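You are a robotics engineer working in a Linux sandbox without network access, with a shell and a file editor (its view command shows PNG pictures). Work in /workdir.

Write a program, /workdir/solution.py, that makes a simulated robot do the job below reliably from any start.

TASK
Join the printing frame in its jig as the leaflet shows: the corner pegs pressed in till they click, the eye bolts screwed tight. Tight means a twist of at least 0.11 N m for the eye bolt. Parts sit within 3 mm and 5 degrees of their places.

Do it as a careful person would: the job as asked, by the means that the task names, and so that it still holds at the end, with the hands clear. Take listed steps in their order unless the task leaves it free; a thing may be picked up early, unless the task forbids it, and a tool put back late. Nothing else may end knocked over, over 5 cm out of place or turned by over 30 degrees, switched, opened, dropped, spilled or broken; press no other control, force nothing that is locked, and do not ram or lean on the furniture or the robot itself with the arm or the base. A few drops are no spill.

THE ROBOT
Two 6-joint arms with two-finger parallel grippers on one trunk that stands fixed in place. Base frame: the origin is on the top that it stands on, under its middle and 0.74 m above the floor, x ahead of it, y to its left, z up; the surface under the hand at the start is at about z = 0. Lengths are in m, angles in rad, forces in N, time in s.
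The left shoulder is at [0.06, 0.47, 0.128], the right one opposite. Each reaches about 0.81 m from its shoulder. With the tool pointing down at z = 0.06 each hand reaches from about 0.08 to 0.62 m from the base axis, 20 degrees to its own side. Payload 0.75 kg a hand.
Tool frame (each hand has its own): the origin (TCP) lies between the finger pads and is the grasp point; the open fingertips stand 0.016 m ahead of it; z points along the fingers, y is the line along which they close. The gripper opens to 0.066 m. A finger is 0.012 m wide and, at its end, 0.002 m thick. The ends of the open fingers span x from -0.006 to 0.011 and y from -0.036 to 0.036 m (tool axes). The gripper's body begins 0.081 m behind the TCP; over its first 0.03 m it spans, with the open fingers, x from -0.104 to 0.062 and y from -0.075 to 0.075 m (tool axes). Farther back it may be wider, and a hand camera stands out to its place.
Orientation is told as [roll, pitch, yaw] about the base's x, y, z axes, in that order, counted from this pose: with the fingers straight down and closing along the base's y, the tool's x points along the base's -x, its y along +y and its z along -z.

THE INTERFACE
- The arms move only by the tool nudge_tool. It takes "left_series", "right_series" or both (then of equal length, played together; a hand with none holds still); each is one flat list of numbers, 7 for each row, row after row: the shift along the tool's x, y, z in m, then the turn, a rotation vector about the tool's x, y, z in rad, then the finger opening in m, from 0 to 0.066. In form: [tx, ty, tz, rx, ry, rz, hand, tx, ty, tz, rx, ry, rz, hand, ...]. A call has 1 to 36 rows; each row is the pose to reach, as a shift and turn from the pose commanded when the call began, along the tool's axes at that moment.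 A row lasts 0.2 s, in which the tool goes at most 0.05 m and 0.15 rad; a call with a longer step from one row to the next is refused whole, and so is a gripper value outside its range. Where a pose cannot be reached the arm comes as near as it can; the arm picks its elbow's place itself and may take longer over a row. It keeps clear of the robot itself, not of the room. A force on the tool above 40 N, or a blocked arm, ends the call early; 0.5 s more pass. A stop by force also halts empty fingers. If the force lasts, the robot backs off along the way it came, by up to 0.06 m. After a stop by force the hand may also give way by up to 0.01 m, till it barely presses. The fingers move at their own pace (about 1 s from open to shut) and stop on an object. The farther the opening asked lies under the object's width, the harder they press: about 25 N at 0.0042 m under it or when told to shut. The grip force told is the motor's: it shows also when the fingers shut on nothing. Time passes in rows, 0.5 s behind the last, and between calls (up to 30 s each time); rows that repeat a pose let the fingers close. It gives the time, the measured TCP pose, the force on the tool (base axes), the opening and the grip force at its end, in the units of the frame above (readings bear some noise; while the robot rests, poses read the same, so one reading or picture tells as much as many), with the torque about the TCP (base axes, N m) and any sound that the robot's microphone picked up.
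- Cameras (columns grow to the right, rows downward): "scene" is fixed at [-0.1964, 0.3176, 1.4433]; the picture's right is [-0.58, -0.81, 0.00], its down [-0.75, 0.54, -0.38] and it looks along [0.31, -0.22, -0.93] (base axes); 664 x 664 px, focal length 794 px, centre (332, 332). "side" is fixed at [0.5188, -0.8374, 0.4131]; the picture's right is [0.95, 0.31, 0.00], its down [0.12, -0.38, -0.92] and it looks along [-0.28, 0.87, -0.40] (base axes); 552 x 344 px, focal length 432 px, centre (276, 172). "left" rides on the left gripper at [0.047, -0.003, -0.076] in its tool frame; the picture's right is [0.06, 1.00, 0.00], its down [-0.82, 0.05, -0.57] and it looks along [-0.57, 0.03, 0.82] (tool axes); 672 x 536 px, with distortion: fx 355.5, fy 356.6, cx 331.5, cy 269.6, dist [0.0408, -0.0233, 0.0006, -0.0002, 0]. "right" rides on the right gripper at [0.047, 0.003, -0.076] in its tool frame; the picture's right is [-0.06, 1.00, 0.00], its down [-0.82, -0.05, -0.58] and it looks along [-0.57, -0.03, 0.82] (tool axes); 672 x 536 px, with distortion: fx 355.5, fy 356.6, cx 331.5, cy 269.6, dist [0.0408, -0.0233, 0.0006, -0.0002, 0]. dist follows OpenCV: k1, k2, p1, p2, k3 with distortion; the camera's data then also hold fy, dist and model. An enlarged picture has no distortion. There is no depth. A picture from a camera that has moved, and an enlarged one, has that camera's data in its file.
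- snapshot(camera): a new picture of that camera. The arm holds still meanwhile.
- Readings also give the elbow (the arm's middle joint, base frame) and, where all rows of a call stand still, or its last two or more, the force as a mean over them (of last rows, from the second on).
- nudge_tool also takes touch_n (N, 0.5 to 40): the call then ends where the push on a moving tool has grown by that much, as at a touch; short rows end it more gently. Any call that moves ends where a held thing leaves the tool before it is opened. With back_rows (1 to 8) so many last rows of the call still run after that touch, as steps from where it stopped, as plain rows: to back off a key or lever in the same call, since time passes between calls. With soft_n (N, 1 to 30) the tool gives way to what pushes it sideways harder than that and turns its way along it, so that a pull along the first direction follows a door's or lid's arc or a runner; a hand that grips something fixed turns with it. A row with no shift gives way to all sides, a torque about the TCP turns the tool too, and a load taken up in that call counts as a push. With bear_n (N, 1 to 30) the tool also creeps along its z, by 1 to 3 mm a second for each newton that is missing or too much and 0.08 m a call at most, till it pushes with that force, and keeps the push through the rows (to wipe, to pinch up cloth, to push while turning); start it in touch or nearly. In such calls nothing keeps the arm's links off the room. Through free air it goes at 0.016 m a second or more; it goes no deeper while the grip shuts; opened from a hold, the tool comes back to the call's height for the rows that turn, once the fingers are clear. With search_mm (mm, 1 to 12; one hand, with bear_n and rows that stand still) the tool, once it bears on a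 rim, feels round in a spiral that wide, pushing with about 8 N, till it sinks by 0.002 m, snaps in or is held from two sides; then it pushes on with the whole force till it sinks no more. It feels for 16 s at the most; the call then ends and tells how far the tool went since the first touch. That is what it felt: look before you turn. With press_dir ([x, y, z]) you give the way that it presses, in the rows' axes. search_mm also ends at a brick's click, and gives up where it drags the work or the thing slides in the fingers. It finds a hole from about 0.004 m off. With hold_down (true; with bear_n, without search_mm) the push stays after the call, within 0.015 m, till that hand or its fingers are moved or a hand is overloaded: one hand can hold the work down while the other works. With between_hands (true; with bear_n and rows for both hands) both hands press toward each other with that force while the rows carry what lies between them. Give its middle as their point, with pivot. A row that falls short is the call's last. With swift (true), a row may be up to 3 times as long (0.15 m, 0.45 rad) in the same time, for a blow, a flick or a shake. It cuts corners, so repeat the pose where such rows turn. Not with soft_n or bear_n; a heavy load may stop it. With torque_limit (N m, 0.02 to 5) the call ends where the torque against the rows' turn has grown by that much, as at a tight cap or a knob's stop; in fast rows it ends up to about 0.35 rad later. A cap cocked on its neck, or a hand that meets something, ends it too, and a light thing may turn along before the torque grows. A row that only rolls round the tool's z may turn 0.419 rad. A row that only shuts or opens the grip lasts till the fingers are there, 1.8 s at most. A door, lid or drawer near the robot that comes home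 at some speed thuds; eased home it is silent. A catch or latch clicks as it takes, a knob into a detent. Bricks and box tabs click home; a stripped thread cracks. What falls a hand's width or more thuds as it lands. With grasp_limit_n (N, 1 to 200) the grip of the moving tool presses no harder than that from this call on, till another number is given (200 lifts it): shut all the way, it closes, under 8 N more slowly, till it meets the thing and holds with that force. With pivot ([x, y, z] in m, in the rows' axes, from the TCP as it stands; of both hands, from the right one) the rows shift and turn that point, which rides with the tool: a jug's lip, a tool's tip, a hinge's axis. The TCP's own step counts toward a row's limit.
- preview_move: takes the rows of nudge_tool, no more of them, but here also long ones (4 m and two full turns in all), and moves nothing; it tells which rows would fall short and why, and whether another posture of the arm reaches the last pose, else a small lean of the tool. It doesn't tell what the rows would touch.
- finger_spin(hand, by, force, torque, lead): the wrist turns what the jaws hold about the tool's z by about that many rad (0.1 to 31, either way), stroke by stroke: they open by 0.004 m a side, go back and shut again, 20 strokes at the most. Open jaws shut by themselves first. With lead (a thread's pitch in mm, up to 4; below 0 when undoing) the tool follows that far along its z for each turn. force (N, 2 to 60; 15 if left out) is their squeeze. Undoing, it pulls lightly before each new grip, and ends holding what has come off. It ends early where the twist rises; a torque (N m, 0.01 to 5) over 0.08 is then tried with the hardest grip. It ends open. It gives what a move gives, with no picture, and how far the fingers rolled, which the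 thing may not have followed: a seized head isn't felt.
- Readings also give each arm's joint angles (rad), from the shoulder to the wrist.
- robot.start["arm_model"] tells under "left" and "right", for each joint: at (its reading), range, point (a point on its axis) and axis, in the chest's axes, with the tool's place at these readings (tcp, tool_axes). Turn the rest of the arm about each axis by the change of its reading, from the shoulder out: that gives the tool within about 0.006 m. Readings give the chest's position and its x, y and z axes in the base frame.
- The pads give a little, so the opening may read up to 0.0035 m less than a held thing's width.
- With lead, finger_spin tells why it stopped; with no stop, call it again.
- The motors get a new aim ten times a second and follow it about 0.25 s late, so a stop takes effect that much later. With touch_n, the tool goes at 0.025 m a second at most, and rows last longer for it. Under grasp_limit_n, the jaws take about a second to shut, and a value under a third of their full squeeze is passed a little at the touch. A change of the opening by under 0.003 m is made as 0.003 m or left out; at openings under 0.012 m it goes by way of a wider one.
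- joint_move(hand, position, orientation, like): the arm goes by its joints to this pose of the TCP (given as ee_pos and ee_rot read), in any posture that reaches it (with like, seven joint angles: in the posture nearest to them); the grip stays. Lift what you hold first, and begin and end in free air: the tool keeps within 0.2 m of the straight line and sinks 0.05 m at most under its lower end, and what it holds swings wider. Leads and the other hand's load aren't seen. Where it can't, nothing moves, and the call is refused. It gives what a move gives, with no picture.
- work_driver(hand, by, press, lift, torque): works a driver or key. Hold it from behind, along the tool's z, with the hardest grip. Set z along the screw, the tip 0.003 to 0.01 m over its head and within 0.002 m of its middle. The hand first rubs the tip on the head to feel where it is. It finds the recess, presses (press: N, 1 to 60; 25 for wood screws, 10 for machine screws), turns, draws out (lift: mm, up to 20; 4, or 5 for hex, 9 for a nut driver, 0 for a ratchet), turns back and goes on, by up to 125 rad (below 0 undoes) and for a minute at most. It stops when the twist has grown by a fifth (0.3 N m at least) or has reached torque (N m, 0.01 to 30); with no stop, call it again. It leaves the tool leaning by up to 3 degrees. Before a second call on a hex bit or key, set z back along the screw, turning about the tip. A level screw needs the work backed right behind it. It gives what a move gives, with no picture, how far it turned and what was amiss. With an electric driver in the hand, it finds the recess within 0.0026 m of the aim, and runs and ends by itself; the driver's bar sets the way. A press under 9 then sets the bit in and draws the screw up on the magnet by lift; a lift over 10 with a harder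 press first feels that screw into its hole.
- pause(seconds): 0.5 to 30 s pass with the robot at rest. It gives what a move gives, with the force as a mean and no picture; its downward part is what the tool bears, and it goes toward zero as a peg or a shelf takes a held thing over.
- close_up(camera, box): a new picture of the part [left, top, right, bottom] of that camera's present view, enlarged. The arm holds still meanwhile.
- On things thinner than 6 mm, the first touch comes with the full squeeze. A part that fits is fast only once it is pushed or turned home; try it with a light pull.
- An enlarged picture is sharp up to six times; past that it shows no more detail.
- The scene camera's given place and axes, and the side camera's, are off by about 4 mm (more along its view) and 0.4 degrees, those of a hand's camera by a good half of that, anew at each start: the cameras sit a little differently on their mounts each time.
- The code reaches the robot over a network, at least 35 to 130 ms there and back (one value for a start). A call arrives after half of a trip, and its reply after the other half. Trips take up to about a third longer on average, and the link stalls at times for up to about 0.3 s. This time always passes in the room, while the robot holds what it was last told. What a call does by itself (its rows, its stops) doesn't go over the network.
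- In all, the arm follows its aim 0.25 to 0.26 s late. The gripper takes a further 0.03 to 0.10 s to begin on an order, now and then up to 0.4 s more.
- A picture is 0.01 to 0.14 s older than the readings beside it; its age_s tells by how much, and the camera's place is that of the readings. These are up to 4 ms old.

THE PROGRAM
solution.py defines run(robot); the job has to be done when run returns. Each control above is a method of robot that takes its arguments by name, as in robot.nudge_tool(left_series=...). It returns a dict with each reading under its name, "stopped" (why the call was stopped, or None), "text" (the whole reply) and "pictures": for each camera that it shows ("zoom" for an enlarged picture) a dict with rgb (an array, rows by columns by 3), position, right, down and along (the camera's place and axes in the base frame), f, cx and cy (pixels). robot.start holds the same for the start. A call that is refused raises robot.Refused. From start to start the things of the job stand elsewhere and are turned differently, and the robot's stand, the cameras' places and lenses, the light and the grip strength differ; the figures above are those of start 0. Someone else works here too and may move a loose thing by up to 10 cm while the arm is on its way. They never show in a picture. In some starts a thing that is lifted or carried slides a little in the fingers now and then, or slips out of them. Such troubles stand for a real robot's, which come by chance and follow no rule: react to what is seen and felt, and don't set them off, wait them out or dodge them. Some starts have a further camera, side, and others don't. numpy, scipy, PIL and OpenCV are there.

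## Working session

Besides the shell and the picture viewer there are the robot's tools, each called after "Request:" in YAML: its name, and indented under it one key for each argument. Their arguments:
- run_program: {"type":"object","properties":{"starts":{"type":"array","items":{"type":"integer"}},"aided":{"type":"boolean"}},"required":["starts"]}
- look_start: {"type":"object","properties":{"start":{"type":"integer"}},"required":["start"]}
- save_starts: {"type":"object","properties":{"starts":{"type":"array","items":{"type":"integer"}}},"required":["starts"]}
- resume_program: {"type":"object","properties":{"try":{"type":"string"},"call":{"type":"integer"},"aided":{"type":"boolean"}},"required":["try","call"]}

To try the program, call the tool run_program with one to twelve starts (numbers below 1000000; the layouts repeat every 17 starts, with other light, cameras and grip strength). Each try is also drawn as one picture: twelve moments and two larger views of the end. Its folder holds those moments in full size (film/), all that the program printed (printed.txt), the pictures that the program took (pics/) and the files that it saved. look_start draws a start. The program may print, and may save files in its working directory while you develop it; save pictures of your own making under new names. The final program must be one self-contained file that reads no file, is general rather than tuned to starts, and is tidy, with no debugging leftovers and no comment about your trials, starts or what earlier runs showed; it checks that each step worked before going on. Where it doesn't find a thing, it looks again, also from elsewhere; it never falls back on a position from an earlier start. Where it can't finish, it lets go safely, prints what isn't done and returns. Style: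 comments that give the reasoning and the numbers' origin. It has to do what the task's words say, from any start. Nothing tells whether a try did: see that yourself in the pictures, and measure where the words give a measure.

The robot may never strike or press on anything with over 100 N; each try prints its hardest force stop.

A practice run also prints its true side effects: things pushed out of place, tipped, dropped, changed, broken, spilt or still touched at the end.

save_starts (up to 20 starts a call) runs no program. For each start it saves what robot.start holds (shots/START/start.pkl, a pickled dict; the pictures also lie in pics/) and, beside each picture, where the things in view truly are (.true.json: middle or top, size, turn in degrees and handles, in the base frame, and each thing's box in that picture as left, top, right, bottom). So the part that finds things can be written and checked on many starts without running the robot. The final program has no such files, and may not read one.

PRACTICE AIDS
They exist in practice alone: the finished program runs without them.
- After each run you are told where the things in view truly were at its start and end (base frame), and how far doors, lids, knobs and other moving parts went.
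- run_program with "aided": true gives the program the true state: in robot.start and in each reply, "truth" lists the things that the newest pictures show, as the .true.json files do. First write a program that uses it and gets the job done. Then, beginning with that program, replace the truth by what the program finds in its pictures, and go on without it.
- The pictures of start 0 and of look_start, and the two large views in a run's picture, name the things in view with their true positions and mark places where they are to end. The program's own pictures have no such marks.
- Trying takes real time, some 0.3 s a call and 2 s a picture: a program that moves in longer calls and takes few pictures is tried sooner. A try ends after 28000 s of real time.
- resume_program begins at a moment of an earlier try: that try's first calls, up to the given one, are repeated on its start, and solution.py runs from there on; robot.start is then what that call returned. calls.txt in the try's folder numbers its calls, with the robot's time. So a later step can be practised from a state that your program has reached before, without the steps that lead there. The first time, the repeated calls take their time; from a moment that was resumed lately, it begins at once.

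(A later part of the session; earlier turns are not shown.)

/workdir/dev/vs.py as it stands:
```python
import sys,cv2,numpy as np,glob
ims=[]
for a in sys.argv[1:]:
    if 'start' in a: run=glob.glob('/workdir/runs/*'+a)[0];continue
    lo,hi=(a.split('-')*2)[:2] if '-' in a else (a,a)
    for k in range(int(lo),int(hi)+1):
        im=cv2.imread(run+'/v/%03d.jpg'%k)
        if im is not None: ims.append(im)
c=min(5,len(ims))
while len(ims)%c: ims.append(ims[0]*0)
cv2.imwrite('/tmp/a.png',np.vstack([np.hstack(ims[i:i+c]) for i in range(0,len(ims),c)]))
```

```bash
cd /workdir/dev; cat parts/l_job.py; cat spy.py; cat sb lg
```

```text
# ---------------------------------------------------------------- the job

TIGHT = 0.3  # N m as read: well over the 0.11 asked, as up to 0.1 of the wrist's friction is in it
PATIENCE = 8  # setbacks at one step before the job is given up


class Place:
    """Where one part belongs, the part once it is there, and whether it has been made fast."""

    def __init__(self, name, kind, T):
        self.name, self.kind, self.T = name, kind, T
        self.thing, self.fast, self.turns = None, False, 0.0

    def holds(self, T):
        """Whether a bar at T has both ends within 2.8 mm of this place, either way round."""
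        ends = SHAPES[self.kind].holes[:2, :3]
        return T[2, 2] > 0.99 and any(norm(carry(T, ends[::way]) - carry(self.T, ends), axis=1).max() < 0.0028
                                      for way in (1, -1))


def places(J):
    """The leaflet's steps, for a jig at J. Each bar goes halfway between its stop and its mates."""
    sides = (("left", -1), ("right", 1))
    yield Place("dark long bar", "dark bar", J @ flat(0, 0.0753, BOARD, 0))
    yield Place("pale long bar", "pale bar", J @ flat(0, -0.0753, BOARD, 0))
    for side, x in sides:
        yield Place(f"{side} short bar", "short bar", J @ flat(0.1053 * x, 0, BOARD, np.pi / 2))
    for (side, x), (end, y) in itertools.product(sides, (("far", 1), ("near", -1))):
        yield Place(f"{end} {side} peg", "peg", J @ shift((0.105 * x, 0.075 * y, TOP)))
    for side, x in sides:
        yield Place(f"{side} eye bolt", "bolt", J @ shift((0.05 * x, 0.075, TOP)))


def standing(point):
    return [flat(*point, yaw) for yaw in rad(range(0, 360, 15))]


class Job(Handler):
    def __init__(self, robot):
        super().__init__(robot)
        self.places = []

    def prepare(self):
        plan = self.survey()
        self.room.chart(plan)
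        self.whole.T[:3, 3] = plan.eye
        self.room.spot(plan)
        self.room.finish_chart()
        for arm in self.arms:
            self.calibrate(arm)
        self.places = list(places(self.room.jig.T))
        self.search([])

    def loose(self, *kinds):
        return [thing for thing in self.room.of_kind(*kinds) if not thing.mounted]

    def part_for(self, place):
        if not self.loose(place.kind):
            raise Setback(f"a {place.kind} is missing")
        return min(self.loose(place.kind), key=lambda thing: norm(thing.middle - place.T[:3, 3]))

    def hole(self, place):
        """The top of a peg's or bolt's hole, where the bars have really come to lie."""
        holes = np.vstack([carry(bar.T, bar.shape.holes[:, :3]) for bar in self.room.things if bar.mounted])
        return holes[norm(holes - place.T[:3, 3], axis=1).argmin()]

    def goals(self, place):
        if place.kind in SMALL:
            return standing(place.T[:3, 3] - Z * SHAPES[place.kind].ENTRY)
        return [place.T, place.T @ flat(0, 0, 0, np.pi)]

    # ---- bars

    def clear(self, place, but):
        """Move off the jig what lies in a bar's way, or would be too near it to be picked up."""
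        bar = Thing(place.kind, place.T)
        for thing in self.loose(*{other.kind for other in self.places}):
            points = thing.points[self.room.ground.board_distance(thing.points) < -0.005]
            if thing is not but and (bar.distance(points) < (0.03 if thing.kind in SMALL else 0.012)).any():
                planner = Planner(self.room, self.arms, thing)
                goals = [T for other in self.places if other.kind == thing.kind for T in self.goals(other)]
                self.lay_down(self.take(thing, lambda: planner.by_stopover(goals)))

    def lay_bar(self, place):
        thing, goals = self.part_for(place), self.goals(place)
        if not place.holds(thing.T):
            self.clear(place, thing)
            hold, _ = self.bring(self.fetch(thing, goals), goals)
            self.seat_bar(hold.arm, hold.goal)
            self.let_go(hold.arm, hold.release)
            thing.T = hold.goal
            self.examine(hold.arm, thing)
        if not place.holds(thing.T):
            raise Setback(f"the {place.name} has come to lie beside its place")
        place.thing, place.fast, thing.mounted = thing, True, True

    # ---- pegs

    def sight_hole(self, place, views, held):
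        """Correct a place by its hole's dark rim: the frame has 2 mm of play in the jig."""
        views = [view.without(held.bodies(), 3) for view in views]
        fits = [fit_edges(Mouth(held.shape.HOLE), place.T, views, LEVEL, first=step)
                for step in (np.zeros(3), *circle(6) * 0.002)]
        T, met, sighted = best_of(fits)
        if met > 0.7 and sighted > 0.5:
            place.T = shift(T[:3, 3])

    def set_small(self, place):
        """Stand a peg or a bolt in its hole, deep enough to stay there by itself.

        A bolt has to be within 0.7 mm of the hole's middle; if it misses, it tries round about.
        """
        place.T = shift(self.hole(place))
        thing = self.part_for(place)
        if thing.T[2, 2] < 0.97 or norm(thing.T[:2, 3] - place.T[:2, 3]) > 0.004:
            hold = self.fetch(thing, self.goals(place))
            arm, tries = hold.arm, [np.zeros(3)] * 3
            if thing.kind == "bolt":
                self.check_hold(arm)
                self.stand_up(arm)
                tries += [*circle(5) * 0.0009, *circle(7) * 0.0016]
            for aside in tries:
                hold, views = self.bring(hold, self.goals(place))
                self.sight_hole(place, views, thing)
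                goal = pose(hold.goal[:3, :3], place.T[:3, 3] - Z * thing.shape.ENTRY + aside)
                try:
                    if self.insert(arm, goal):
                        break
                except Setback:
                    if arm.width > 0.004:
                        raise
                    break  # it has slipped, maybe into the hole: the next look tells
            else:
                raise Setback(f"the {place.name} won't go into its hole")
            self.let_go(arm, hold.release)
        height = np.clip(thing.T[2, 3] - TOP, -thing.shape.SHANK, -0.004) + TOP
        thing.T = flat(*place.T[:2, 3], height, heading(thing.T[:3, 0]))
        place.thing, thing.mounted = thing, True

    def confirm(self, arm, place):
        """See that the part does stand in its hole, and how; if not, it counts as loose again."""
        thing, head, views = place.thing, place.thing.shape.head, self.views(arm, place.thing)
        start = flat(*place.T[:2, 3], thing.T[2, 3], heading(thing.T[:3, 0]))
        starts = [start @ flat(0, 0, up, yaw) for up in (0, 0.003, -0.003, -0.006, -0.009)
                  for yaw in rad(range(0, 180, 30 if thing.kind == "bolt" else 180))]
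        T, merit, _ = best_of(head.fit(T, views, (0.001, 0.001, 0.003, 0.02, 0.02, 0.2)) for T in starts)
        if merit < 0.8 or norm((carry(T, head.middle) - place.T[:3, 3])[:2]) > 0.005:
            place.thing, thing.mounted = None, False
            raise Setback(f"the {place.name} doesn't stand in its hole")
        thing.T = T

    def press(self, place):
        """Press a peg home with the shut fingers' ends, harder and harder until it snaps.

        It stands 6 mm proud on its catch, but 10 mm if it is caught on the lower bar.
        """
        thing, planner = place.thing, Planner(self.room, self.arms, place.thing)
        top = place.T[:3, 3] + Z * (Peg.LENGTH - Peg.SHANK)
        poses = [(arm, upright(top, yaw, tilt)) for arm in self.arms for yaw in rad(range(0, 360, 30))
                 for tilt in (0, 0.15, 0.3)]
        arm, H = min(poses, key=lambda entry: planner.strain(*entry))
        self.use(arm)
        arm.opening = 0.03
        arm.travel(above(H))
        self.confirm(arm, place)
        for _ in range(4):
            arm.grip(0)
            arm.settle(above(H, 0.02), 0.001)
            arm.lower(H)
            for force in (12, 17, 21, 24, 27, 29, 31, 33, 35, 37, 39):
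                proud = arm.push(H, force)
                if ("snap" in arm.reply["text"] or arm.reply["stopped"] or proud < 0.002
                        or arm.read("force")[2] > (15 if proud > 0.0095 else 35)):  # it stops at 40 N
                    break
            for _ in range(2):
                proud = arm.push(H, min(force, 24)) if 0.001 < proud < 0.0095 else proud
            arm.step(above(H, max(proud, 0) + 0.008), free=False)
            if proud < 0.0025:
                break
            if proud > 0.0085:
                self.coax(arm, above(H, proud))
        arm.step(above(H))
        if abs(proud) > 0.0025:
            raise Setback(f"the {place.name} won't go home")
        thing.T, place.fast = shift(top - Z * Peg.LENGTH), True

    def coax(self, arm, top):
        """Take a caught peg by its head and feel round for the lower bar's hole."""
        arm.grip(0.03)
        arm.settle(above(top, -0.009), 0.001)
        arm.grip(0)
        height = arm.hand[2, 3]
        for _ in range(3):
            if arm.hand[2, 3] > height - 0.0025:
                arm.feel(5, 3)
        arm.grip(0.03)
        arm.step(above(top, 0.01), free=False)

    # ---- bolts

    def swing_path(self, arm, tip, outward, lean):
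        """Poses of the hand that bring the held bolt's tip to a wall, leaning by that much, and
        keep it there while the bolt comes upright."""
        excess = swing_angle(arm.in_hand) - SWUNG
        end = flat(*tip, heading(outward * excess) + np.pi / 2)
        path = [shift(-(outward + Z) * 0.003 * left) @ end @ pose(turn(X * left * np.clip(excess, -lean, lean)))
                @ inv(swung(arm.in_hand, SWUNG + left * excess))
                for left in np.linspace(1, 0, 3 + int(abs(excess) / 0.25))]
        return [shift(outward * 0.008) @ path[0]] + path

    def stand_up(self, arm):
        """Swing a bolt, held by the rim of its eye, to point along the fingers: its tip is set
        against a side of the frame, which the jig holds, and the hand goes round it."""
        ways = []
        bars = [thing for thing in self.room.things if thing.mounted and thing.kind not in SMALL]
        for bar, side, along, lean in itertools.product(bars, (1, -1), (0, 0.025, -0.025), (0.7, 0.85, 1.0)):
            tip, outward = carry(bar.T, (along, side * (WIDTH / 2 + 0.0027), BAR - 0.008)), side * bar.T[:3, 1]
            path = self.swing_path(arm, tip, outward, lean)
            poses = [above(path[0]), *path, above(path[-1])]
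            ease = min(map(arm.ease, poses))
            if ease > 0:
                joints = np.array([arm.true.solve(H) for H in poses])
                room = self.room.clearance(np.vstack([arm.balls(q) for q in joints]))
                if room > 0.005 and np.abs(np.diff(joints, axis=0)).max() < 0.5:
                    ways.append((min(ease, 0.4) - 0.3 * lean - norm(tip - arm.hand[:3, 3]) / 2, path, outward))
        if not ways:
            raise Setback("there is no room to stand a bolt up")
        _, path, outward = max(ways, key=lambda way: way[0])
        arm.travel(above(path[0]))
        arm.look()
        for H in [above(path[0], 0.015), *path]:
            arm.step(H, free=False)
        trim = arm.trim.copy()  # what is learnt while pushing sideways doesn't hold in free air
        arm.settle(path[-1], 0.0007)
        arm.trim, arm.in_hand = trim, swung(arm.in_hand)
        arm.step(shift(outward * 0.004) @ path[-1], free=False)
        arm.rise(0.03)

    def screw(self, place):
        """Turn a standing bolt home by half turns, holding its eye by the faces.

        Its thread has a pitch of 1 mm, so the last 6.5 mm of its shank take some 13 strokes.
        """
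        thing, hole = place.thing, place.T[:3, 3]
        arm = max(self.arms, key=lambda arm: arm.ease(upright(hole + 0.04 * Z, 0)))
        first, last, limit = -2.0, np.pi - 2.0, 2.9  # rolls of the wrist: a stroke, and its reserve

        def at(roll, z):
            H = upright((*hole[:2], z), 0)
            return H @ pose(turn(Z * (roll - arm.reach(H @ OFF_AXIS)[5]))) @ OFF_AXIS

        def twist():
            return abs(arm.read("wrist_torque")[2])

        def facing():
            """The first roll at which the fingers face the eye."""
            roll = arm.reach(upright(hole + 0.02 * Z, 0))[5] - heading(thing.T[:3, 0])
            return first - 0.3 + (roll - first + 0.3) % np.pi

        self.use(arm)
        arm.opening = 0.04  # the open fingers go round the eye
        arm.travel(at(facing() + 1, hole[2] + 0.05))
        self.confirm(arm, place)
        z, lowest = (tip + EyeBolt.HEAD - 0.003 for tip in (thing.T[2, 3], hole[2] - EyeBolt.SHANK))
        arm.step(at(facing(), hole[2] + 0.04))
        for _ in range(22):
            roll = facing()
            arm.step(at(roll, z), free=False)
            arm.settle(at(roll, z), 0.001)
            if not 0.002 < arm.grip(0) < 0.009:
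                raise Setback(f"the fingers missed the {place.name}")
            # A call's aim scatters with the turn in it, so the hand is centred anew twice on the way.
            for goal in np.linspace(roll, last, 2 + int((last - roll) / 1.2))[1:]:
                arm.step(at(arm.q[5], z - 0.001), free=False)
                rows = np.linspace(arm.aim, np.r_[arm.aim[:5], goal], 2 + int(abs(goal - arm.aim[5]) / 0.1))
                if arm.send(rows[1:], torque_limit=0.1)["stopped"] or twist() > 0.13:
                    break
            # The twist grows over the last 0.4 rad, and then the collar stands on its seat.
            for ahead, goal in enumerate(np.arange(arm.q[5], limit, 0.025)[1:]):
                if not (arm.reply["stopped"] or 0 < ahead < 6 or twist() > 0.1) or place.fast:
                    break
                arm.step(at(goal, z - 0.001), free=False)
                place.fast = twist() > TIGHT
            turns = (arm.q[5] - roll) / (2 * np.pi)
            z, place.turns = max(lowest, z - turns * 0.001), place.turns + turns
            thing.T = flat(*hole[:2], z + 0.003 - EyeBolt.HEAD, heading(arm.hand[:3, 0]))
            arm.grip(0.04)
            if place.fast:
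                break
        arm.rise(0.025)
        place.fast = place.fast and place.turns > 4
        if not place.fast:
            raise Setback(f"the {place.name} isn't home and tight after {place.turns:.1f} turns")

    # ---- the whole

    def work(self):
        for place in self.places:
            if place.thing not in self.room.things:
                place.thing, place.fast = None, False
                (self.set_small if place.kind in SMALL else self.lay_bar)(place)
            if not place.fast:
                (self.press if place.kind == "peg" else self.screw)(place)

    def inspect(self):
        """A last look, with the hands clear: each part has to show within 3 mm of its place."""
        self.use(None)
        view = self.scene_of(self.room.jig)
        for place, drawn in zip(self.places, places(self.room.jig.T)):
            thing = place.thing
            shape = thing.shape.head if thing.kind in SMALL else thing.shape
            T, merit, sighted = shape.fit(thing.T, [self.room.sight(view, thing)], LEVEL)
            place.fast = sighted < 0.3 or merit > 0.6 and norm(gap(T, drawn.T)[:2]) < 0.003


def run(robot):
    job, setbacks = Job(robot), collections.Counter()
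    try:
        while max(setbacks.values(), default=0) < PATIENCE:
            try:
                (job.recover if job.places else job.prepare)()
                job.work()
                job.inspect()
                break
            except (Setback, ValueError, IndexError, cv2.error) as setback:  # or a fit has failed
                print(f"Setback: {setback}.")
                setbacks[sum(place.fast for place in job.places)] += 1
    finally:
        job.retire()
    left = [place.name for place in job.places if not place.fast]
    print("The frame is joined." if job.places and not left else f"Not done: {', '.join(left) or 'all of it'}.")
"""dev logging: spy.install(globals(), robot)"""
import sys,time,pickle,os,traceback
import numpy as np,cv2
np.set_printoptions(suppress=True,precision=1,linewidth=200)
F=None;N=[0];STATE={}
def log(*a):
    print(*a,file=F,flush=True)
def install(G,robot,keep=True):
    global F
    F=open('log.txt','w');os.makedirs('v',exist_ok=True)
    globals().update({k:v for k,v in G.items() if not k.startswith('__') and k not in('run','log')})
    calls=[0];state=STATE;state['G']=G
    for name in('nudge_tool','joint_move','snapshot','close_up','pause','finger_spin'):
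        def w(f=getattr(robot,name),name=name):
            def g(**k):
                r=f(**k);calls[0]+=1
                if r.get('truth'): state['truth']=r['truth'];state.setdefault('all',{}).update({(t['name'],tuple(t.get('centre',()))):t for t in r['truth']})
                t=[l for l in r['text'].split('\n') if not l.startswith(('left_','right_','clock','chest','left joints allow','right joints allow'))]
                t=' '.join(t)
                if name not in('snapshot','close_up') and (r['stopped'] or any(x in t.lower() for x in('heard','sound','click','thud','crack','slid','slip'))): log('    TEXT#%d'%calls[0],t[:400])
                return r
            return g
        try: setattr(robot,name,w())
        except Exception as e: log('nowrap',e)
    def wrap_(cls,name,after=None,before=None):
        if not hasattr(cls,name): return
        f=getattr(cls,name)
        def g(*a,**k):
            c=before(*a,**k) if before else None
            r=f(*a,**k)
            if after: after(r,c,*a,**k)
            return r
        setattr(cls,name,g)
    wrap_(Arm,'step',lambda r,c,s,T,free=True,push=0:log('      #%d %s'%(calls[0],'push%.0f'%push if push else 'step'),s.side[0],'z%.1f'%(T[2,3]*1e3),gap(T,s.hand)*1e3,'F',s.read('force'),'M%.0f'%(s.read('wrist_torque')[2]*100),'w%.1f'%(s.width*1e3),'' if free else '*'))
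    wrap_(Arm,'learn',before=lambda s,c,n:log('    innov',s.side,gap(s.hand@s.mount,c)*1e3))
    wrap_(Arm,'grip',lambda r,c,s,o,**k:log('    #%d grip %.1f -> %.1f'%(calls[0],o*1e3,r*1e3),s.read('gripper_force'),'moved',gap(c,s.hand)*1e3),lambda s,*a,**k:s.hand)
    wrap_(Arm,'lower',lambda r,c,s,*a,**k:log('    lower left %.1f'%(r*1e3)))
    wrap_(Arm,'travel',before=lambda s,T,*a,**k:log('    #%d travel'%calls[0],s.side,T[:3,3]*1e3,'tilt %.2f'%tilt_of(T)))
    wrap_(Lookout,'views',lambda r,c,*a,**k:state.update(views=r))
    def shot(tag,shape,T,T0,arm):
        vs=state['views'];N[0]+=1;im=np.vstack([overlay(v,shape,T,300,1.25) for v in vs])
        cv2.putText(im,'%d %s'%(N[0],tag),(3,14),0,.45,(255,255,0));cv2.imwrite('v/%03d.jpg'%N[0],im[...,::-1])
        if keep: pickle.dump(dict(tag=tag,views=[(cv2.imencode('.png',v.rgb)[1],cv2.imencode('.png',v.hidden)[1],v.focal,v.centre,v.T) for v in vs],T=T,T0=T0,H=arm.hand,w=arm.width),open('v/%03d.pkl'%N[0],'wb'))
        return N[0]
    for c in(Shape,Peg,EyeBolt): wrap_(c,'fit',lambda r,c,*a,**k:state.update(merit=r[1:],best=max(r[1],state.get('best',0)),n=state.get('n',0)+1))
    wrap_(EyeBolt,'fit_held',lambda r,c,*a,**k:state.update(merit=r[1:],n=state.get('n',0)+1))
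    def examine(s,arm,t,*a,f=Handler.examine,**k):
        T0=t.T;state['n']=0
        try: return f(s,arm,t,*a,**k)
        finally: log('  examine',t.kind,gap(T0@shift(t.shape.middle),t.T@shift(t.shape.middle))*1e3,'merit %.2f/%.2f'%(t.merit,state['merit'][0]),'nv',len(t.views),'askew'*bool(t.askew),'n',state['n'],'v',shot('ex '+t.kind,t.shape,t.T,T0,arm))
    Handler.examine=examine
    def confirm(s,arm,p,f=Job.confirm):
        t=p.thing;T0=t.T;state['best']=0
        try: return f(s,arm,p)
        finally: log('  confirm',gap(T0,t.T)*1e3,'z%.1f'%(t.T[2,3]*1e3),'merit %.2f'%state['best'],'v',shot('cf '+t.kind,t.shape,t.T,T0,arm))
    Job.confirm=confirm
    wrap_(Job,'sight_hole',lambda r,c,s,p,*a:log('  hole',gap(c,p.T)[:2]*1e3),lambda s,p,*a:p.T)
    def pre(s,arm,*a): state['n']=0;return arm.in_hand
    wrap_(Handler,'check_hold',lambda r,g,s,arm,*a:log('  in hand',gap(np.eye(4),arm.in_hand@inv(g))*1e3,'merit %.2f %.2f'%state['merit'],'n',state['n'],'v',shot('in '+arm.held.kind,arm.held.shape,arm.hand@arm.in_hand,arm.hand@g,arm)),pre)
    JF=open('joints.txt','w')
    wrap_(Arm,'step',lambda r,c,s,T,free=True,push=0:print(int(s.side=='left'),int(free),*['%.5f'%x for x in np.r_[c,s.true.solve(T),s.aim,s.q,s.chain.joints(s.read('joint angles')),s.trim.ravel(),s.read('force'),s.read('wrist_torque')]],file=JF,flush=True),lambda s,*a,**k:np.r_[s.q,s.aim])
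    def truth(kind,p):
        n={'pale bar':'pale long bar','dark bar':'dark long bar','peg':'corner peg','bolt':'eye bolt'}.get(kind,kind)
        c=[t for t in state.get('truth',[]) if t['name']==n]
        if c: t=min(c,key=lambda t:norm(np.array(t['centre'])-p));return np.array(t['centre'])*1e3,(np.array(t['centre'])-p)*1e3,t.get('yaw'),t.get('tilt')
    wrap_(Handler,'take',lambda h,c,s,t,*a:log(' took',h.arm.side,h.width,'tilts %.2f %.2f'%(tilt_of(t.T@h.grasp),tilt_of(h.goal@h.grasp)),'to',h.goal[:3,3]*1e3),lambda s,t,*a:log(' #%d TAKE'%calls[0],t.kind,t.middle*1e3,'cpu %.0f'%time.process_time()))
    for n in('seat_bar','let_go','lay_down','lay_bar','set_small','press','recount','screw','stand_up','insert','put_aside','search','coax','drag','hover'):
        wrap_(Job,n,before=lambda *a,n=n,**k:log(' #%d %s'%(calls[0],n.upper()),getattr(a[1],'name','') if len(a)>1 else ''))
    def recover(s,f=Job.recover):
        if state.pop('skip',0): return
        checkpoint(s,'recover');f(s)
        for t in s.room.things: log('    thing',t.kind,t.middle*1e3,'%.2f'%t.merit,t.mounted,truth(t.kind,t.middle))
    Job.recover=recover
    wrap_(Job,'set_small',before=lambda s,p:p.name in('far left peg','left eye bolt') and checkpoint(s,'work'))
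    wrap_(Arm,'feel',lambda r,c,s,*a,**k:log('    bear',gap(c,s.hand)*1e3),lambda s,*a,**k:s.hand)
    wrap_(Arm,'send',lambda r,c,s,*a,**k:'torque_limit' in k and log('      #%d turn %.2f'%(calls[0],s.q[5]),'F',s.read('force'),'M',s.read('wrist_torque')*100,'w%.1f'%(s.width*1e3)))
    def keep_plan(v,c,s):
        state['plans']=state.get('plans',0)+1;pickle.dump(dict(views=[(cv2.imencode('.jpg',v.rgb,[1,97])[1],cv2.imencode('.png',v.hidden)[1],v.focal,v.centre,v.T)],truth=dict(state.get('all',{}))),open('plan%d.pkl'%state['plans'],'wb'))
    wrap_(Lookout,'survey',keep_plan,lambda s:state.update(all={}))
    def sb(s,*a): Exception.__init__(s,*a);log('#%d SETBACK'%calls[0],*a,'@',' < '.join(f.name for f in traceback.extract_stack()[::-1] if f.name not in('g','sb','examine','tb'))[:70])
    Setback.__init__=sb
    for n in('recover','prepare','work','inspect'):
        def tb(s,f=getattr(Job,n)):
            try: return f(s)
            except Setback: raise
            except Exception: log('SETBACK CRASH',traceback.format_exc());raise
        setattr(Job,n,tb)
    def ins(s,f=Job.inspect):
        F0=G['fit_edges']
        def fe(sh,T0,*a,**k): r=F0(sh,T0,*a,**k);log('  final',gap(T0,r[0])[:2]*1e3,carry(inv(s.room.jig.T),r[0][:3,3])*1e3,'%.2f %.2f'%(r[1]/.6,r[2]));return r
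        G['fit_edges']=fe
        try: f(s)
        finally: G['fit_edges']=F0
    Job.inspect=ins
    state['calls']=calls;state['truthof']=truth
    return state
def overlay(view,shape,T,size=400,pad=1.15,gamma=.7):
    m=carry(T,shape.middle);c=view.project(m);r=shape.radius*pad*view.scale(m)
    if r>330 and shape.radius>.05: r=336;c=np.array([336,268.])
    k=size/2/r
    M=np.array([[k,0,size/2-k*c[0]],[0,k,size/2-k*c[1]]])
    im=cv2.warpAffine(view.rgb,M,(size,size),flags=cv2.INTER_CUBIC);im=(255*(im/255.)**gamma).astype('u1')
    hid=cv2.warpAffine(view.hidden,M,(size,size),flags=0)>0;im[hid,2]=np.minimum(im[hid,2].astype(int)+40,255)
    if 0: s=shape.skins[FINE];e=s[abs((unit(s[:,3:])*unit(carry(inv(T),view.eye)-s[:,:3])).sum(1))<.13][::3]
    else: e=shape.edges(carry(inv(T),view.eye))
    for u in np.clip((view.project(carry(T,e[:,:3]))-c)*k+size/2,-99,999): cv2.circle(im,(int(u[0]*16),int(u[1]*16)),14,(255,0,0),-1,cv2.LINE_AA,4)
    return im

def save(G,job,robot,name):
    class P(pickle.Pickler):
        def persistent_id(s,o):
            if o is robot: return ('robot',0)
            if isinstance(o,type) and o.__name__ in G and o.__module__==G['Arm'].__module__: return ('cls',o.__name__)
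            if isinstance(o,G['Shape']): return ('shape',[k for k,v in G['SHAPES'].items() if v is o][0])
    P(open(name,'wb')).dump(job);log('CHECKPOINT',name,STATE['calls'])
def load(G,robot,name):
    class U(pickle.Unpickler):
        def persistent_load(s,p): return robot if p[0]=='robot' else G[p[1]] if p[0]=='cls' else G['SHAPES'][p[1]]
    return U(open(name,'rb')).load()
def key(r): return r['left_ee_pos'][1]+r['right_ee_pos'][1]+r['clock']/100
def checkpoint(job,*todo):
    r=job.robot.pause(seconds=.5);save(STATE['G'],(job,todo),job.robot,'ck_%.4f.pkl'%key(r));
#!/bin/bash
# sb RUN N [before] [after]: context of the N-th setback
f=$(ls /workdir/runs/*$1/log.txt); n=$(grep -n SETBACK $f | sed -n "$2p" | cut -d: -f1)
sed -n "$((n-${3:-12})),$((n+${4:-0}))p" $f | grep -v -e innov -e CHECKP -e ' thing ' | sed 's/  */ /g; s/\[ /[/g; s/ \]/]/g; s/ < work.*//' | cut -c1-${5:-150}
#!/bin/bash
grep -v -e ' step ' -e innov -e ' travel ' /workdir/runs/*$1/log.txt | sed 's/  */ /g' | cut -c1-${2:-200}
```

```bash
cd /workdir/dev; for s in 20 25 34 30; do echo == $s; grep -e SETBACK -e DROP ../runs/038_start$s/log.txt | sed 's/  */ /g; s/ < work.*//' | cut -c1-150; done
```

```text
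== 20
DROP dark bar [395.4 169.7 75.6]
#59 SETBACK a dark bar has slipped from the fingers @ call < send < grip < follow < travel < bring < lay_bar
DROP pale bar [314.2 147.4 72.3]
#151 SETBACK a pale bar has slipped from the fingers @ call < send < grip < follow < travel < bring < lay_bar
#208 SETBACK a pale bar is missing @ part_for < lay_bar
#257 SETBACK a pale bar is missing @ part_for < lay_bar
DROP pale bar [259.6 -0.5 74.8]
#307 SETBACK a pale bar has slipped from the fingers @ call < send < grip < follow < travel < bring < lay_bar
DROP short bar [ 287. -124.4 83.6]
#396 SETBACK a short bar has slipped from the fingers @ call < send < grip < follow < travel < lay_down < fetch < lay_bar < wo
#544 SETBACK a short bar won't go into the jig @ seat_bar < lay_bar
#669 SETBACK a short bar won't go into the jig @ seat_bar < lay_bar
#790 SETBACK a short bar won't go into the jig @ seat_bar < lay_bar
#932 SETBACK a short bar won't go into the jig @ seat_bar < lay_bar
#1064 SETBACK a short bar won't go into the jig @ seat_bar < lay_bar
#1190 SETBACK a short bar won't go into the jig @ seat_bar < lay_bar
#1314 SETBACK a short bar won't go into the jig @ seat_bar < lay_bar
== 25
DROP dark bar [384.2 70.2 124.5]
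#61 SETBACK a dark bar has slipped from the fingers @ call < send < grip < follow < travel < bring < lay_bar
#100 SETBACK the fingers missed a dark bar @ take < fetch < lay_bar
#159 SETBACK the fingers missed a dark bar @ take < fetch < lay_bar
DROP dark bar [338.1 135.8 104.9]
#204 SETBACK a dark bar has slipped from the fingers @ call < send < grip < follow < travel < lay_down < fetch < lay_bar < wo
#251 SETBACK a dark bar had to be drawn into the open @ drag < take < fetch < lay_bar
#290 SETBACK a dark bar has slipped from the fingers @ call < send < follow < follow < travel < bring < lay_bar
DROP dark bar [353.9 19.4 85.6]
#338 SETBACK a dark bar has slipped from the fingers @ call < send < grip < follow < travel < lay_down < fetch < lay_bar < wo
DROP dark bar [363. 37.9 59.9]
#386 SETBACK a dark bar has slipped from the fingers @ call < send < grip < follow < travel < lay_down < fetch < lay_bar < wo
== 34
DROP dark bar [369.4 259.9 80.2]
#65 SETBACK a dark bar has slipped from the fingers @ call < send < grip < follow < travel < bring < lay_bar
DROP dark bar [340.5 330.6 70.3]
#110 SETBACK a dark bar has slipped from the fingers @ call < send < grip < follow < travel < lay_down < fetch < lay_bar < wo
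#168 SETBACK a dark bar isn't where it was @ take < fetch < lay_bar
DROP dark bar [330. 352.7 66.9]
#205 SETBACK a dark bar has slipped from the fingers @ call < send < grip < follow < travel < lay_down < fetch < lay_bar < wo
DROP dark bar [330.8 378.7 59.6]
#254 SETBACK a dark bar has slipped from the fingers @ call < send < grip < follow < travel < lay_down < fetch < lay_bar < wo
#305 SETBACK a dark bar isn't where it was @ lay_down < fetch < lay_bar
#345 SETBACK a dark bar has slipped from the fingers @ call < step < take < fetch < lay_bar
DROP peg [211.5 203. 83.2]
#642 SETBACK a peg has slipped from the fingers @ call < send < grip < follow < travel < bring < set_small
#647 SETBACK the left arm was stopped: stopped in row 15 (left hand): the force on the tool passed its limit at 48 N (the readings are from after the 
#648 SETBACK the right arm refuses a move: it found no way there; nothing moved @ call < step < rise < put_aside < recover < recover < run < run < <mo
#649 SETBACK the right arm refuses a move: it found no way there; nothing moved @ call < step < rise < put_aside < recover < recover < run < run < <mo
#650 SETBACK the right arm refuses a move: it found no way there; nothing moved @ call < step < rise < put_aside < recover < recover < run < run < <mo
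#651 SETBACK the right arm refuses a move: it found no way there; nothing moved @ call < step < rise < put_aside < recover < recover < run < run < <mo
#652 SETBACK the right arm refuses a move: it found no way there; nothing moved @ call < step < rise < put_aside < recover < recover < run < run < <mo
#653 SETBACK the right arm refuses a move: it found no way there; nothing moved @ call < step < rise < put_aside < recover < recover < run < run < <mo
#653 SETBACK the right arm refuses a move: it found no way there; nothing moved @ call < step < rise < put_aside < retire < run < run < <module> < _ru
#653 SETBACK the left arm refuses a move: it found no way there; nothing moved @ call < step < rise < put_aside < retire < run < run < <module> < _run
== 30
DROP bolt [129.6 170.1 52.5]
#107 SETBACK a bolt has slipped from the fingers @ call < send < grip < follow < travel < lay_down < clear < lay_bar < wo
DROP pale bar [194.4 171.1 73.9]
#153 SETBACK a pale bar has slipped from the fingers @ call < send < grip < follow < travel < bring < lay_bar
DROP short bar [ 384.5 -379.9 65. ]
#317 SETBACK a short bar has slipped from the fingers @ call < send < grip < follow < travel < bring < lay_bar
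DROP peg [ 256.3 -197.1 77.3]
#420 SETBACK a peg has slipped from the fingers @ call < send < grip < follow < travel < bring < set_small
DROP peg [345.6 95. 106.6]
#464 SETBACK a peg has slipped from the fingers @ call < send < grip < follow < travel < bring < set_small
#504 SETBACK a peg isn't where it was @ take < fetch < set_small
#542 SETBACK a peg isn't where it was @ take < fetch < set_small
#770 SETBACK a peg isn't where it was @ take < fetch < set_small
#800 SETBACK a peg isn't where it was @ take < fetch < set_small
#837 SETBACK a peg isn't where it was @ take < fetch < set_small
#876 SETBACK a peg isn't where it was @ take < fetch < set_small
#912 SETBACK a peg isn't where it was @ take < fetch < set_small
#958 SETBACK a peg is missing @ part_for < set_small
DROP bolt [296. 108.3 94.5]
#1126 SETBACK a bolt has slipped from the fingers @ call < send < grip < follow < travel < stand_up < set_small
```

```bash
cd /workdir/dev; ./sb 038_start34 9 14 1 420; tail -20 ../runs/038_start34/calls.txt | cut -c1-260; ls ../runs/038_start34 ../runs/038_start34/film
```

```text
 in hand [-0.9 0. 1.4 2.9 -101.6 -2.6] merit 1.25 0.68 n 3 v 40
 #639 travel right [210.4 207.8 90.5] tilt 0.73
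DROP peg [211.5 203. 83.2]
 #641 grip 66.0 -> 65.8 0.0 moved [0.1 -0. 0.7 0.1 0.9 -3.1]
#642 SETBACK a peg has slipped from the fingers @ call < send < grip < follow < travel < bring < set_small
 #643 PUT_ASIDE 
 #644 step r z84.9 [0.5 0.6 1. 1.1 0.4 -2.1] F [-0.2 2.8 0.4] M0 w0.0 *
 #645 grip 0.0 -> 0.0 20.8 moved [-0. -0.2 -0.2 -0. 0. -0.1]
 #645 PUT_ASIDE 
 #646 step l z211.7 [-0.4 0.5 0.1 0.1 2. 1.] F [-0.5 0.1 -0.7] M0 w0.0 *
 #646 RECOUNT 
 TEXT#647 stops so far: 1, the hardest at 48 N stopped in row 15 (left hand): the force on the tool passed its limit at 48 N (the readings are from after the stop) (hand on the other arm); the commanded pose is now the measured one
#647 SETBACK the left arm was stopped: stopped in row 15 (left hand): the force on the tool passed its limit at 48 N (the readings are from after the stop) (hand on the other arm); the commanded pose is now the measured one @ unhindered < follow < follow < fold < survey < recount < recover < rec
908 1068.5 s joint_move
909 1069.5 s joint_move
910 1074.2 s nudge_tool
911 1075.1 s joint_move
912 1075.2 s snapshot
913 1075.7 s close_up
914 1077.1 s nudge_tool
915 1078.7 s nudge_tool
916 1080.5 s nudge_tool
917 1081.6 s pause
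918 1082.5 s joint_move
919 1083.5 s nudge_tool
920 1084.3 s joint_move
921 1087.8 s nudge_tool
922 1088.9 s pause
923 1090.2 s pause
924 1091.4 s pause
925 1092.7 s pause
926 1094.0 s pause
927 1095.3 s pause
../runs/038_start34:
calls.txt
ck_1.0669.pkl
ck_10.2015.pkl
ck_11.3224.pkl
ck_11.3355.pkl
ck_11.3475.pkl
ck_11.3605.pkl
ck_11.3735.pkl
ck_11.3865.pkl
ck_11.4807.pkl
ck_2.2360.pkl
ck_3.5197.pkl
ck_4.4810.pkl
ck_5.5987.pkl
ck_6.7726.pkl
ck_7.3521.pkl
film
film.png
joints.txt
log.txt
pics
plan1.pkl
plan2.pkl
plan3.pkl
plan4.pkl
plan5.pkl
plan6.pkl
plan7.pkl
plan8.pkl
printed.txt
solution.py
v

../runs/038_start34/film:
00_0s.png
01_32s.png
02_84s.png
03_111s.png
04_160s.png
05_226s.png
06_333s.png
07_432s.png
08_641s.png
09_790s.png
10_1029s.png
11_1096s.png
```

```bash
cd /workdir/dev; n=$(grep -n SETBACK ../runs/038_start20/log.txt | sed -n 6p | cut -d: -f1); sed -n "$n,$((n+175))p" ../runs/038_start20/log.txt | grep -v -e ' step ' -e innov | sed 's/  */ /g' | cut -c1-200
```

```text
#396 SETBACK a short bar has slipped from the fingers @ call < send < grip < follow < travel < lay_down < fetch < lay_bar < wo
CHECKPOINT ck_10.8576.pkl [397]
 #397 PUT_ASIDE 
 #399 grip 0.0 -> 0.0 22.9 moved [-0.1 0.3 0.2 0.7 0.8 1.1]
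 #399 PUT_ASIDE 
 #400 RECOUNT 
 #418 SEARCH 
 #418 HOVER 
 #418 travel right [ 286.8 -124.4 140. ] tilt 0.00
 #421 HOVER 
 #421 travel right [348.1 -30.1 140. ] tilt 0.00
 #424 HOVER 
 #424 travel right [ 286.8 -124.4 140. ] tilt 0.00
 thing short bar [ 99.7 -292.1 12. ] 1.67 False (array([ 101., -287., 12.]), array([ 1.3, 5.1, -0. ]), 79.0, 0)
 thing peg holder [ 334.5 -376.2 15. ] 1.65 False (array([ 335., -370., 15.]), array([ 0.5, 6.2, -0. ]), -90.0, 0)
 thing bolt holder [333.9 365.3 12. ] 1.62 False None
 thing peg [ 380.8 -184.6 7.8] 1.25 False (array([ 381., -179., 8.]), array([0.2, 5.6, 0.2]), -150.0, 79)
 thing peg [ 298.5 -187.7 7.9] 1.25 False (array([ 299., -182., 8.]), array([0.5, 5.7, 0.1]), -80.0, 79)
 thing peg [ 332.3 -439.1 8. ] 1.24 False (array([ 333., -433., 8.]), array([0.7, 6.1, 0. ]), -125.0, 79)
 thing peg [ 427.3 -470.9 7.9] 1.22 False (array([ 427., -464., 8.]), array([-0.3, 6.9, 0.1]), -17.0, 79)
 thing bolt [277.8 154.3 9.4] 1.11 False (array([277., 158., 9.]), array([-0.8, 3.7, -0.4]), 63.0, 84)
 thing dark bar [408.6 -4.8 24. ] 1.15 True (array([409., 0., 24.]), array([0.4, 4.8, 0. ]), -90.0, 180)
 thing pale bar [257.9 -4.9 24. ] 1.55 True (array([259., 0., 24.]), array([1.1, 4.9, 0. ]), -90.0, 0)
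 thing bolt [346.5 -30.4 23.2] 0.73 False (array([349., -26., 19.]), array([ 2.5, 4.4, -4.2]), -2.0, 100)
 thing short bar [ 297.1 -105.1 34.3] 1.18 False (array([ 283., -103., 41.]), array([-14.1, 2.1, 6.7]), 121.0, 31)
 #427 LAY_BAR left short bar
 #427 TAKE short bar [ 297.1 -105.1 34.3] cpu 561
 #427 HOVER 
 #427 travel right [ 297.1 -105.1 104.3] tilt 0.00
 examine short bar [ -6.5 3.5 4.4 535.1 395.3 -131.5] merit 1.29/0.65 nv 3 askew n 58 v 15
 #431 travel right [ 289.3 -100.7 81.1] tilt 0.53
 examine short bar [-0.3 -0.2 -0. 0.2 -1.1 0.1] merit 1.21/0.53 nv 3 askew n 58 v 16
 lower left -0.0
 #443 grip 0.0 -> 28.9 32.8 moved [ 0. 0. 0.2 1. -1.6 -2.1]
 took right 0.03 tilts 0.53 0.00 to [170. -20.1 0. ]
 #445 LAY_DOWN 
 #445 travel right [170. -20.1 54. ] tilt 0.00
 lower left 0.4
 #454 LET_GO 
 #455 grip 40.0 -> 39.9 0.1 moved [-0.2 -0.3 -0.5 -1.9 2.1 0.2]
 examine short bar [-1.3 1.8 -0. 0. -0. 16. ] merit 1.08/1.08 nv 2 n 2 v 17
 #460 TAKE short bar [168.7 -18.3 12. ] cpu 567
 #462 travel left [168.7 -18.3 54. ] tilt 0.00
 examine short bar [ 0. -1.2 -0. -0. -0. -0.2] merit 1.08/1.08 nv 3 n 4 v 18
 lower left 0.8
 #475 grip 0.0 -> 28.9 33.2 moved [ 0.3 0.2 0.3 -0. -1. -0. ]
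 took left 0.03 tilts 0.00 0.00 to [333.9 100.2 12. ]
 #477 travel left [333.9 100.2 66. ] tilt 0.00
 in hand [ 0.5 -0.4 0.3 40. 5.6 -3.3] merit 1.19 0.60 n 23 v 19
 #481 SEAT_BAR 
 lower left 14.6
 in hand [ 4.7 0.2 1.2 -1.4 -178.5 3.7] merit 1.28 0.57 n 24 v 20
 lower left 14.8
 in hand [ 2.3 0.1 0.5 -7.4 -13.1 -0.4] merit 1.27 0.55 n 24 v 21
 lower left 14.4
 in hand [ 1.6 -0. 0.1 1.4 -5. 0.6] merit 1.28 0.55 n 24 v 22
 lower left 14.8
 in hand [-0.2 -0. 0.1 4.9 3.1 -1.3] merit 1.28 0.56 n 24 v 23
 lower left 14.8
 in hand [-0. 0. -0.1 -3.6 -3.7 -0.3] merit 1.29 0.56 n 24 v 24
 lower left 14.6
 in hand [ 0.1 0. 0. -1.2 1.4 0.1] merit 1.25 0.55 n 24 v 25
 lower left 14.8
 in hand [ 0.9 -0.1 -0. 2.8 -9.4 2.1] merit 1.24 0.56 n 24 v 26
 lower left 15.2
 in hand [-0.9 0. -0.1 1.7 7.6 -0.3] merit 1.22 0.56 n 24 v 27
 lower left 15.1
 in hand [-0.1 0.1 -0.1 -6.4 -2.3 -1.7] merit 1.29 0.56 n 24 v 28
 lower left 14.8
 in hand [-0.2 -0. -0.1 1.4 -5.2 1.4] merit 1.27 0.56 n 24 v 29
 lower left 14.5
 in hand [ 0.1 -0. 0.2 7.3 16.7 -1.3] merit 1.30 0.56 n 24 v 30
#544 SETBACK a short bar won't go into the jig @ seat_bar < lay_bar < work < run < run < <module> < _run_code < _run_mo
CHECKPOINT ck_12.6744.pkl [545]
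 #545 PUT_ASIDE 
 #547 grip 0.0 -> 28.9 33.1 moved [-0.2 0. -0.1 1. -0.1 -1. ]
```

```bash
cd /workdir/dev; ./py vs.py 038_start20 1-21; grep -e 'thing dark' ../runs/038_start20/log.txt | sed 's/  */ /g' | cut -c1-200 | head -5
```

```text
 thing dark bar [425.1 158.8 32.6] 1.43 False (array([426., 164., 32.]), array([ 0.9, 5.2, -0.6]), 50.0, 165)
 thing dark bar [408.6 -4.8 24. ] 1.15 True (array([409., 0., 24.]), array([0.4, 4.8, 0. ]), -90.0, 180)
 thing dark bar [408.6 -4.8 24. ] 1.15 True (array([409., 0., 24.]), array([0.4, 4.8, 0. ]), -90.0, 180)
 thing dark bar [408.6 -4.8 24. ] 1.15 True (array([409., 0., 24.]), array([0.4, 4.8, 0. ]), -90.0, 180)
 thing dark bar [408.6 -4.8 24. ] 1.15 True (array([409., 0., 24.]), array([0.4, 4.8, 0. ]), -90.0, 180)
```

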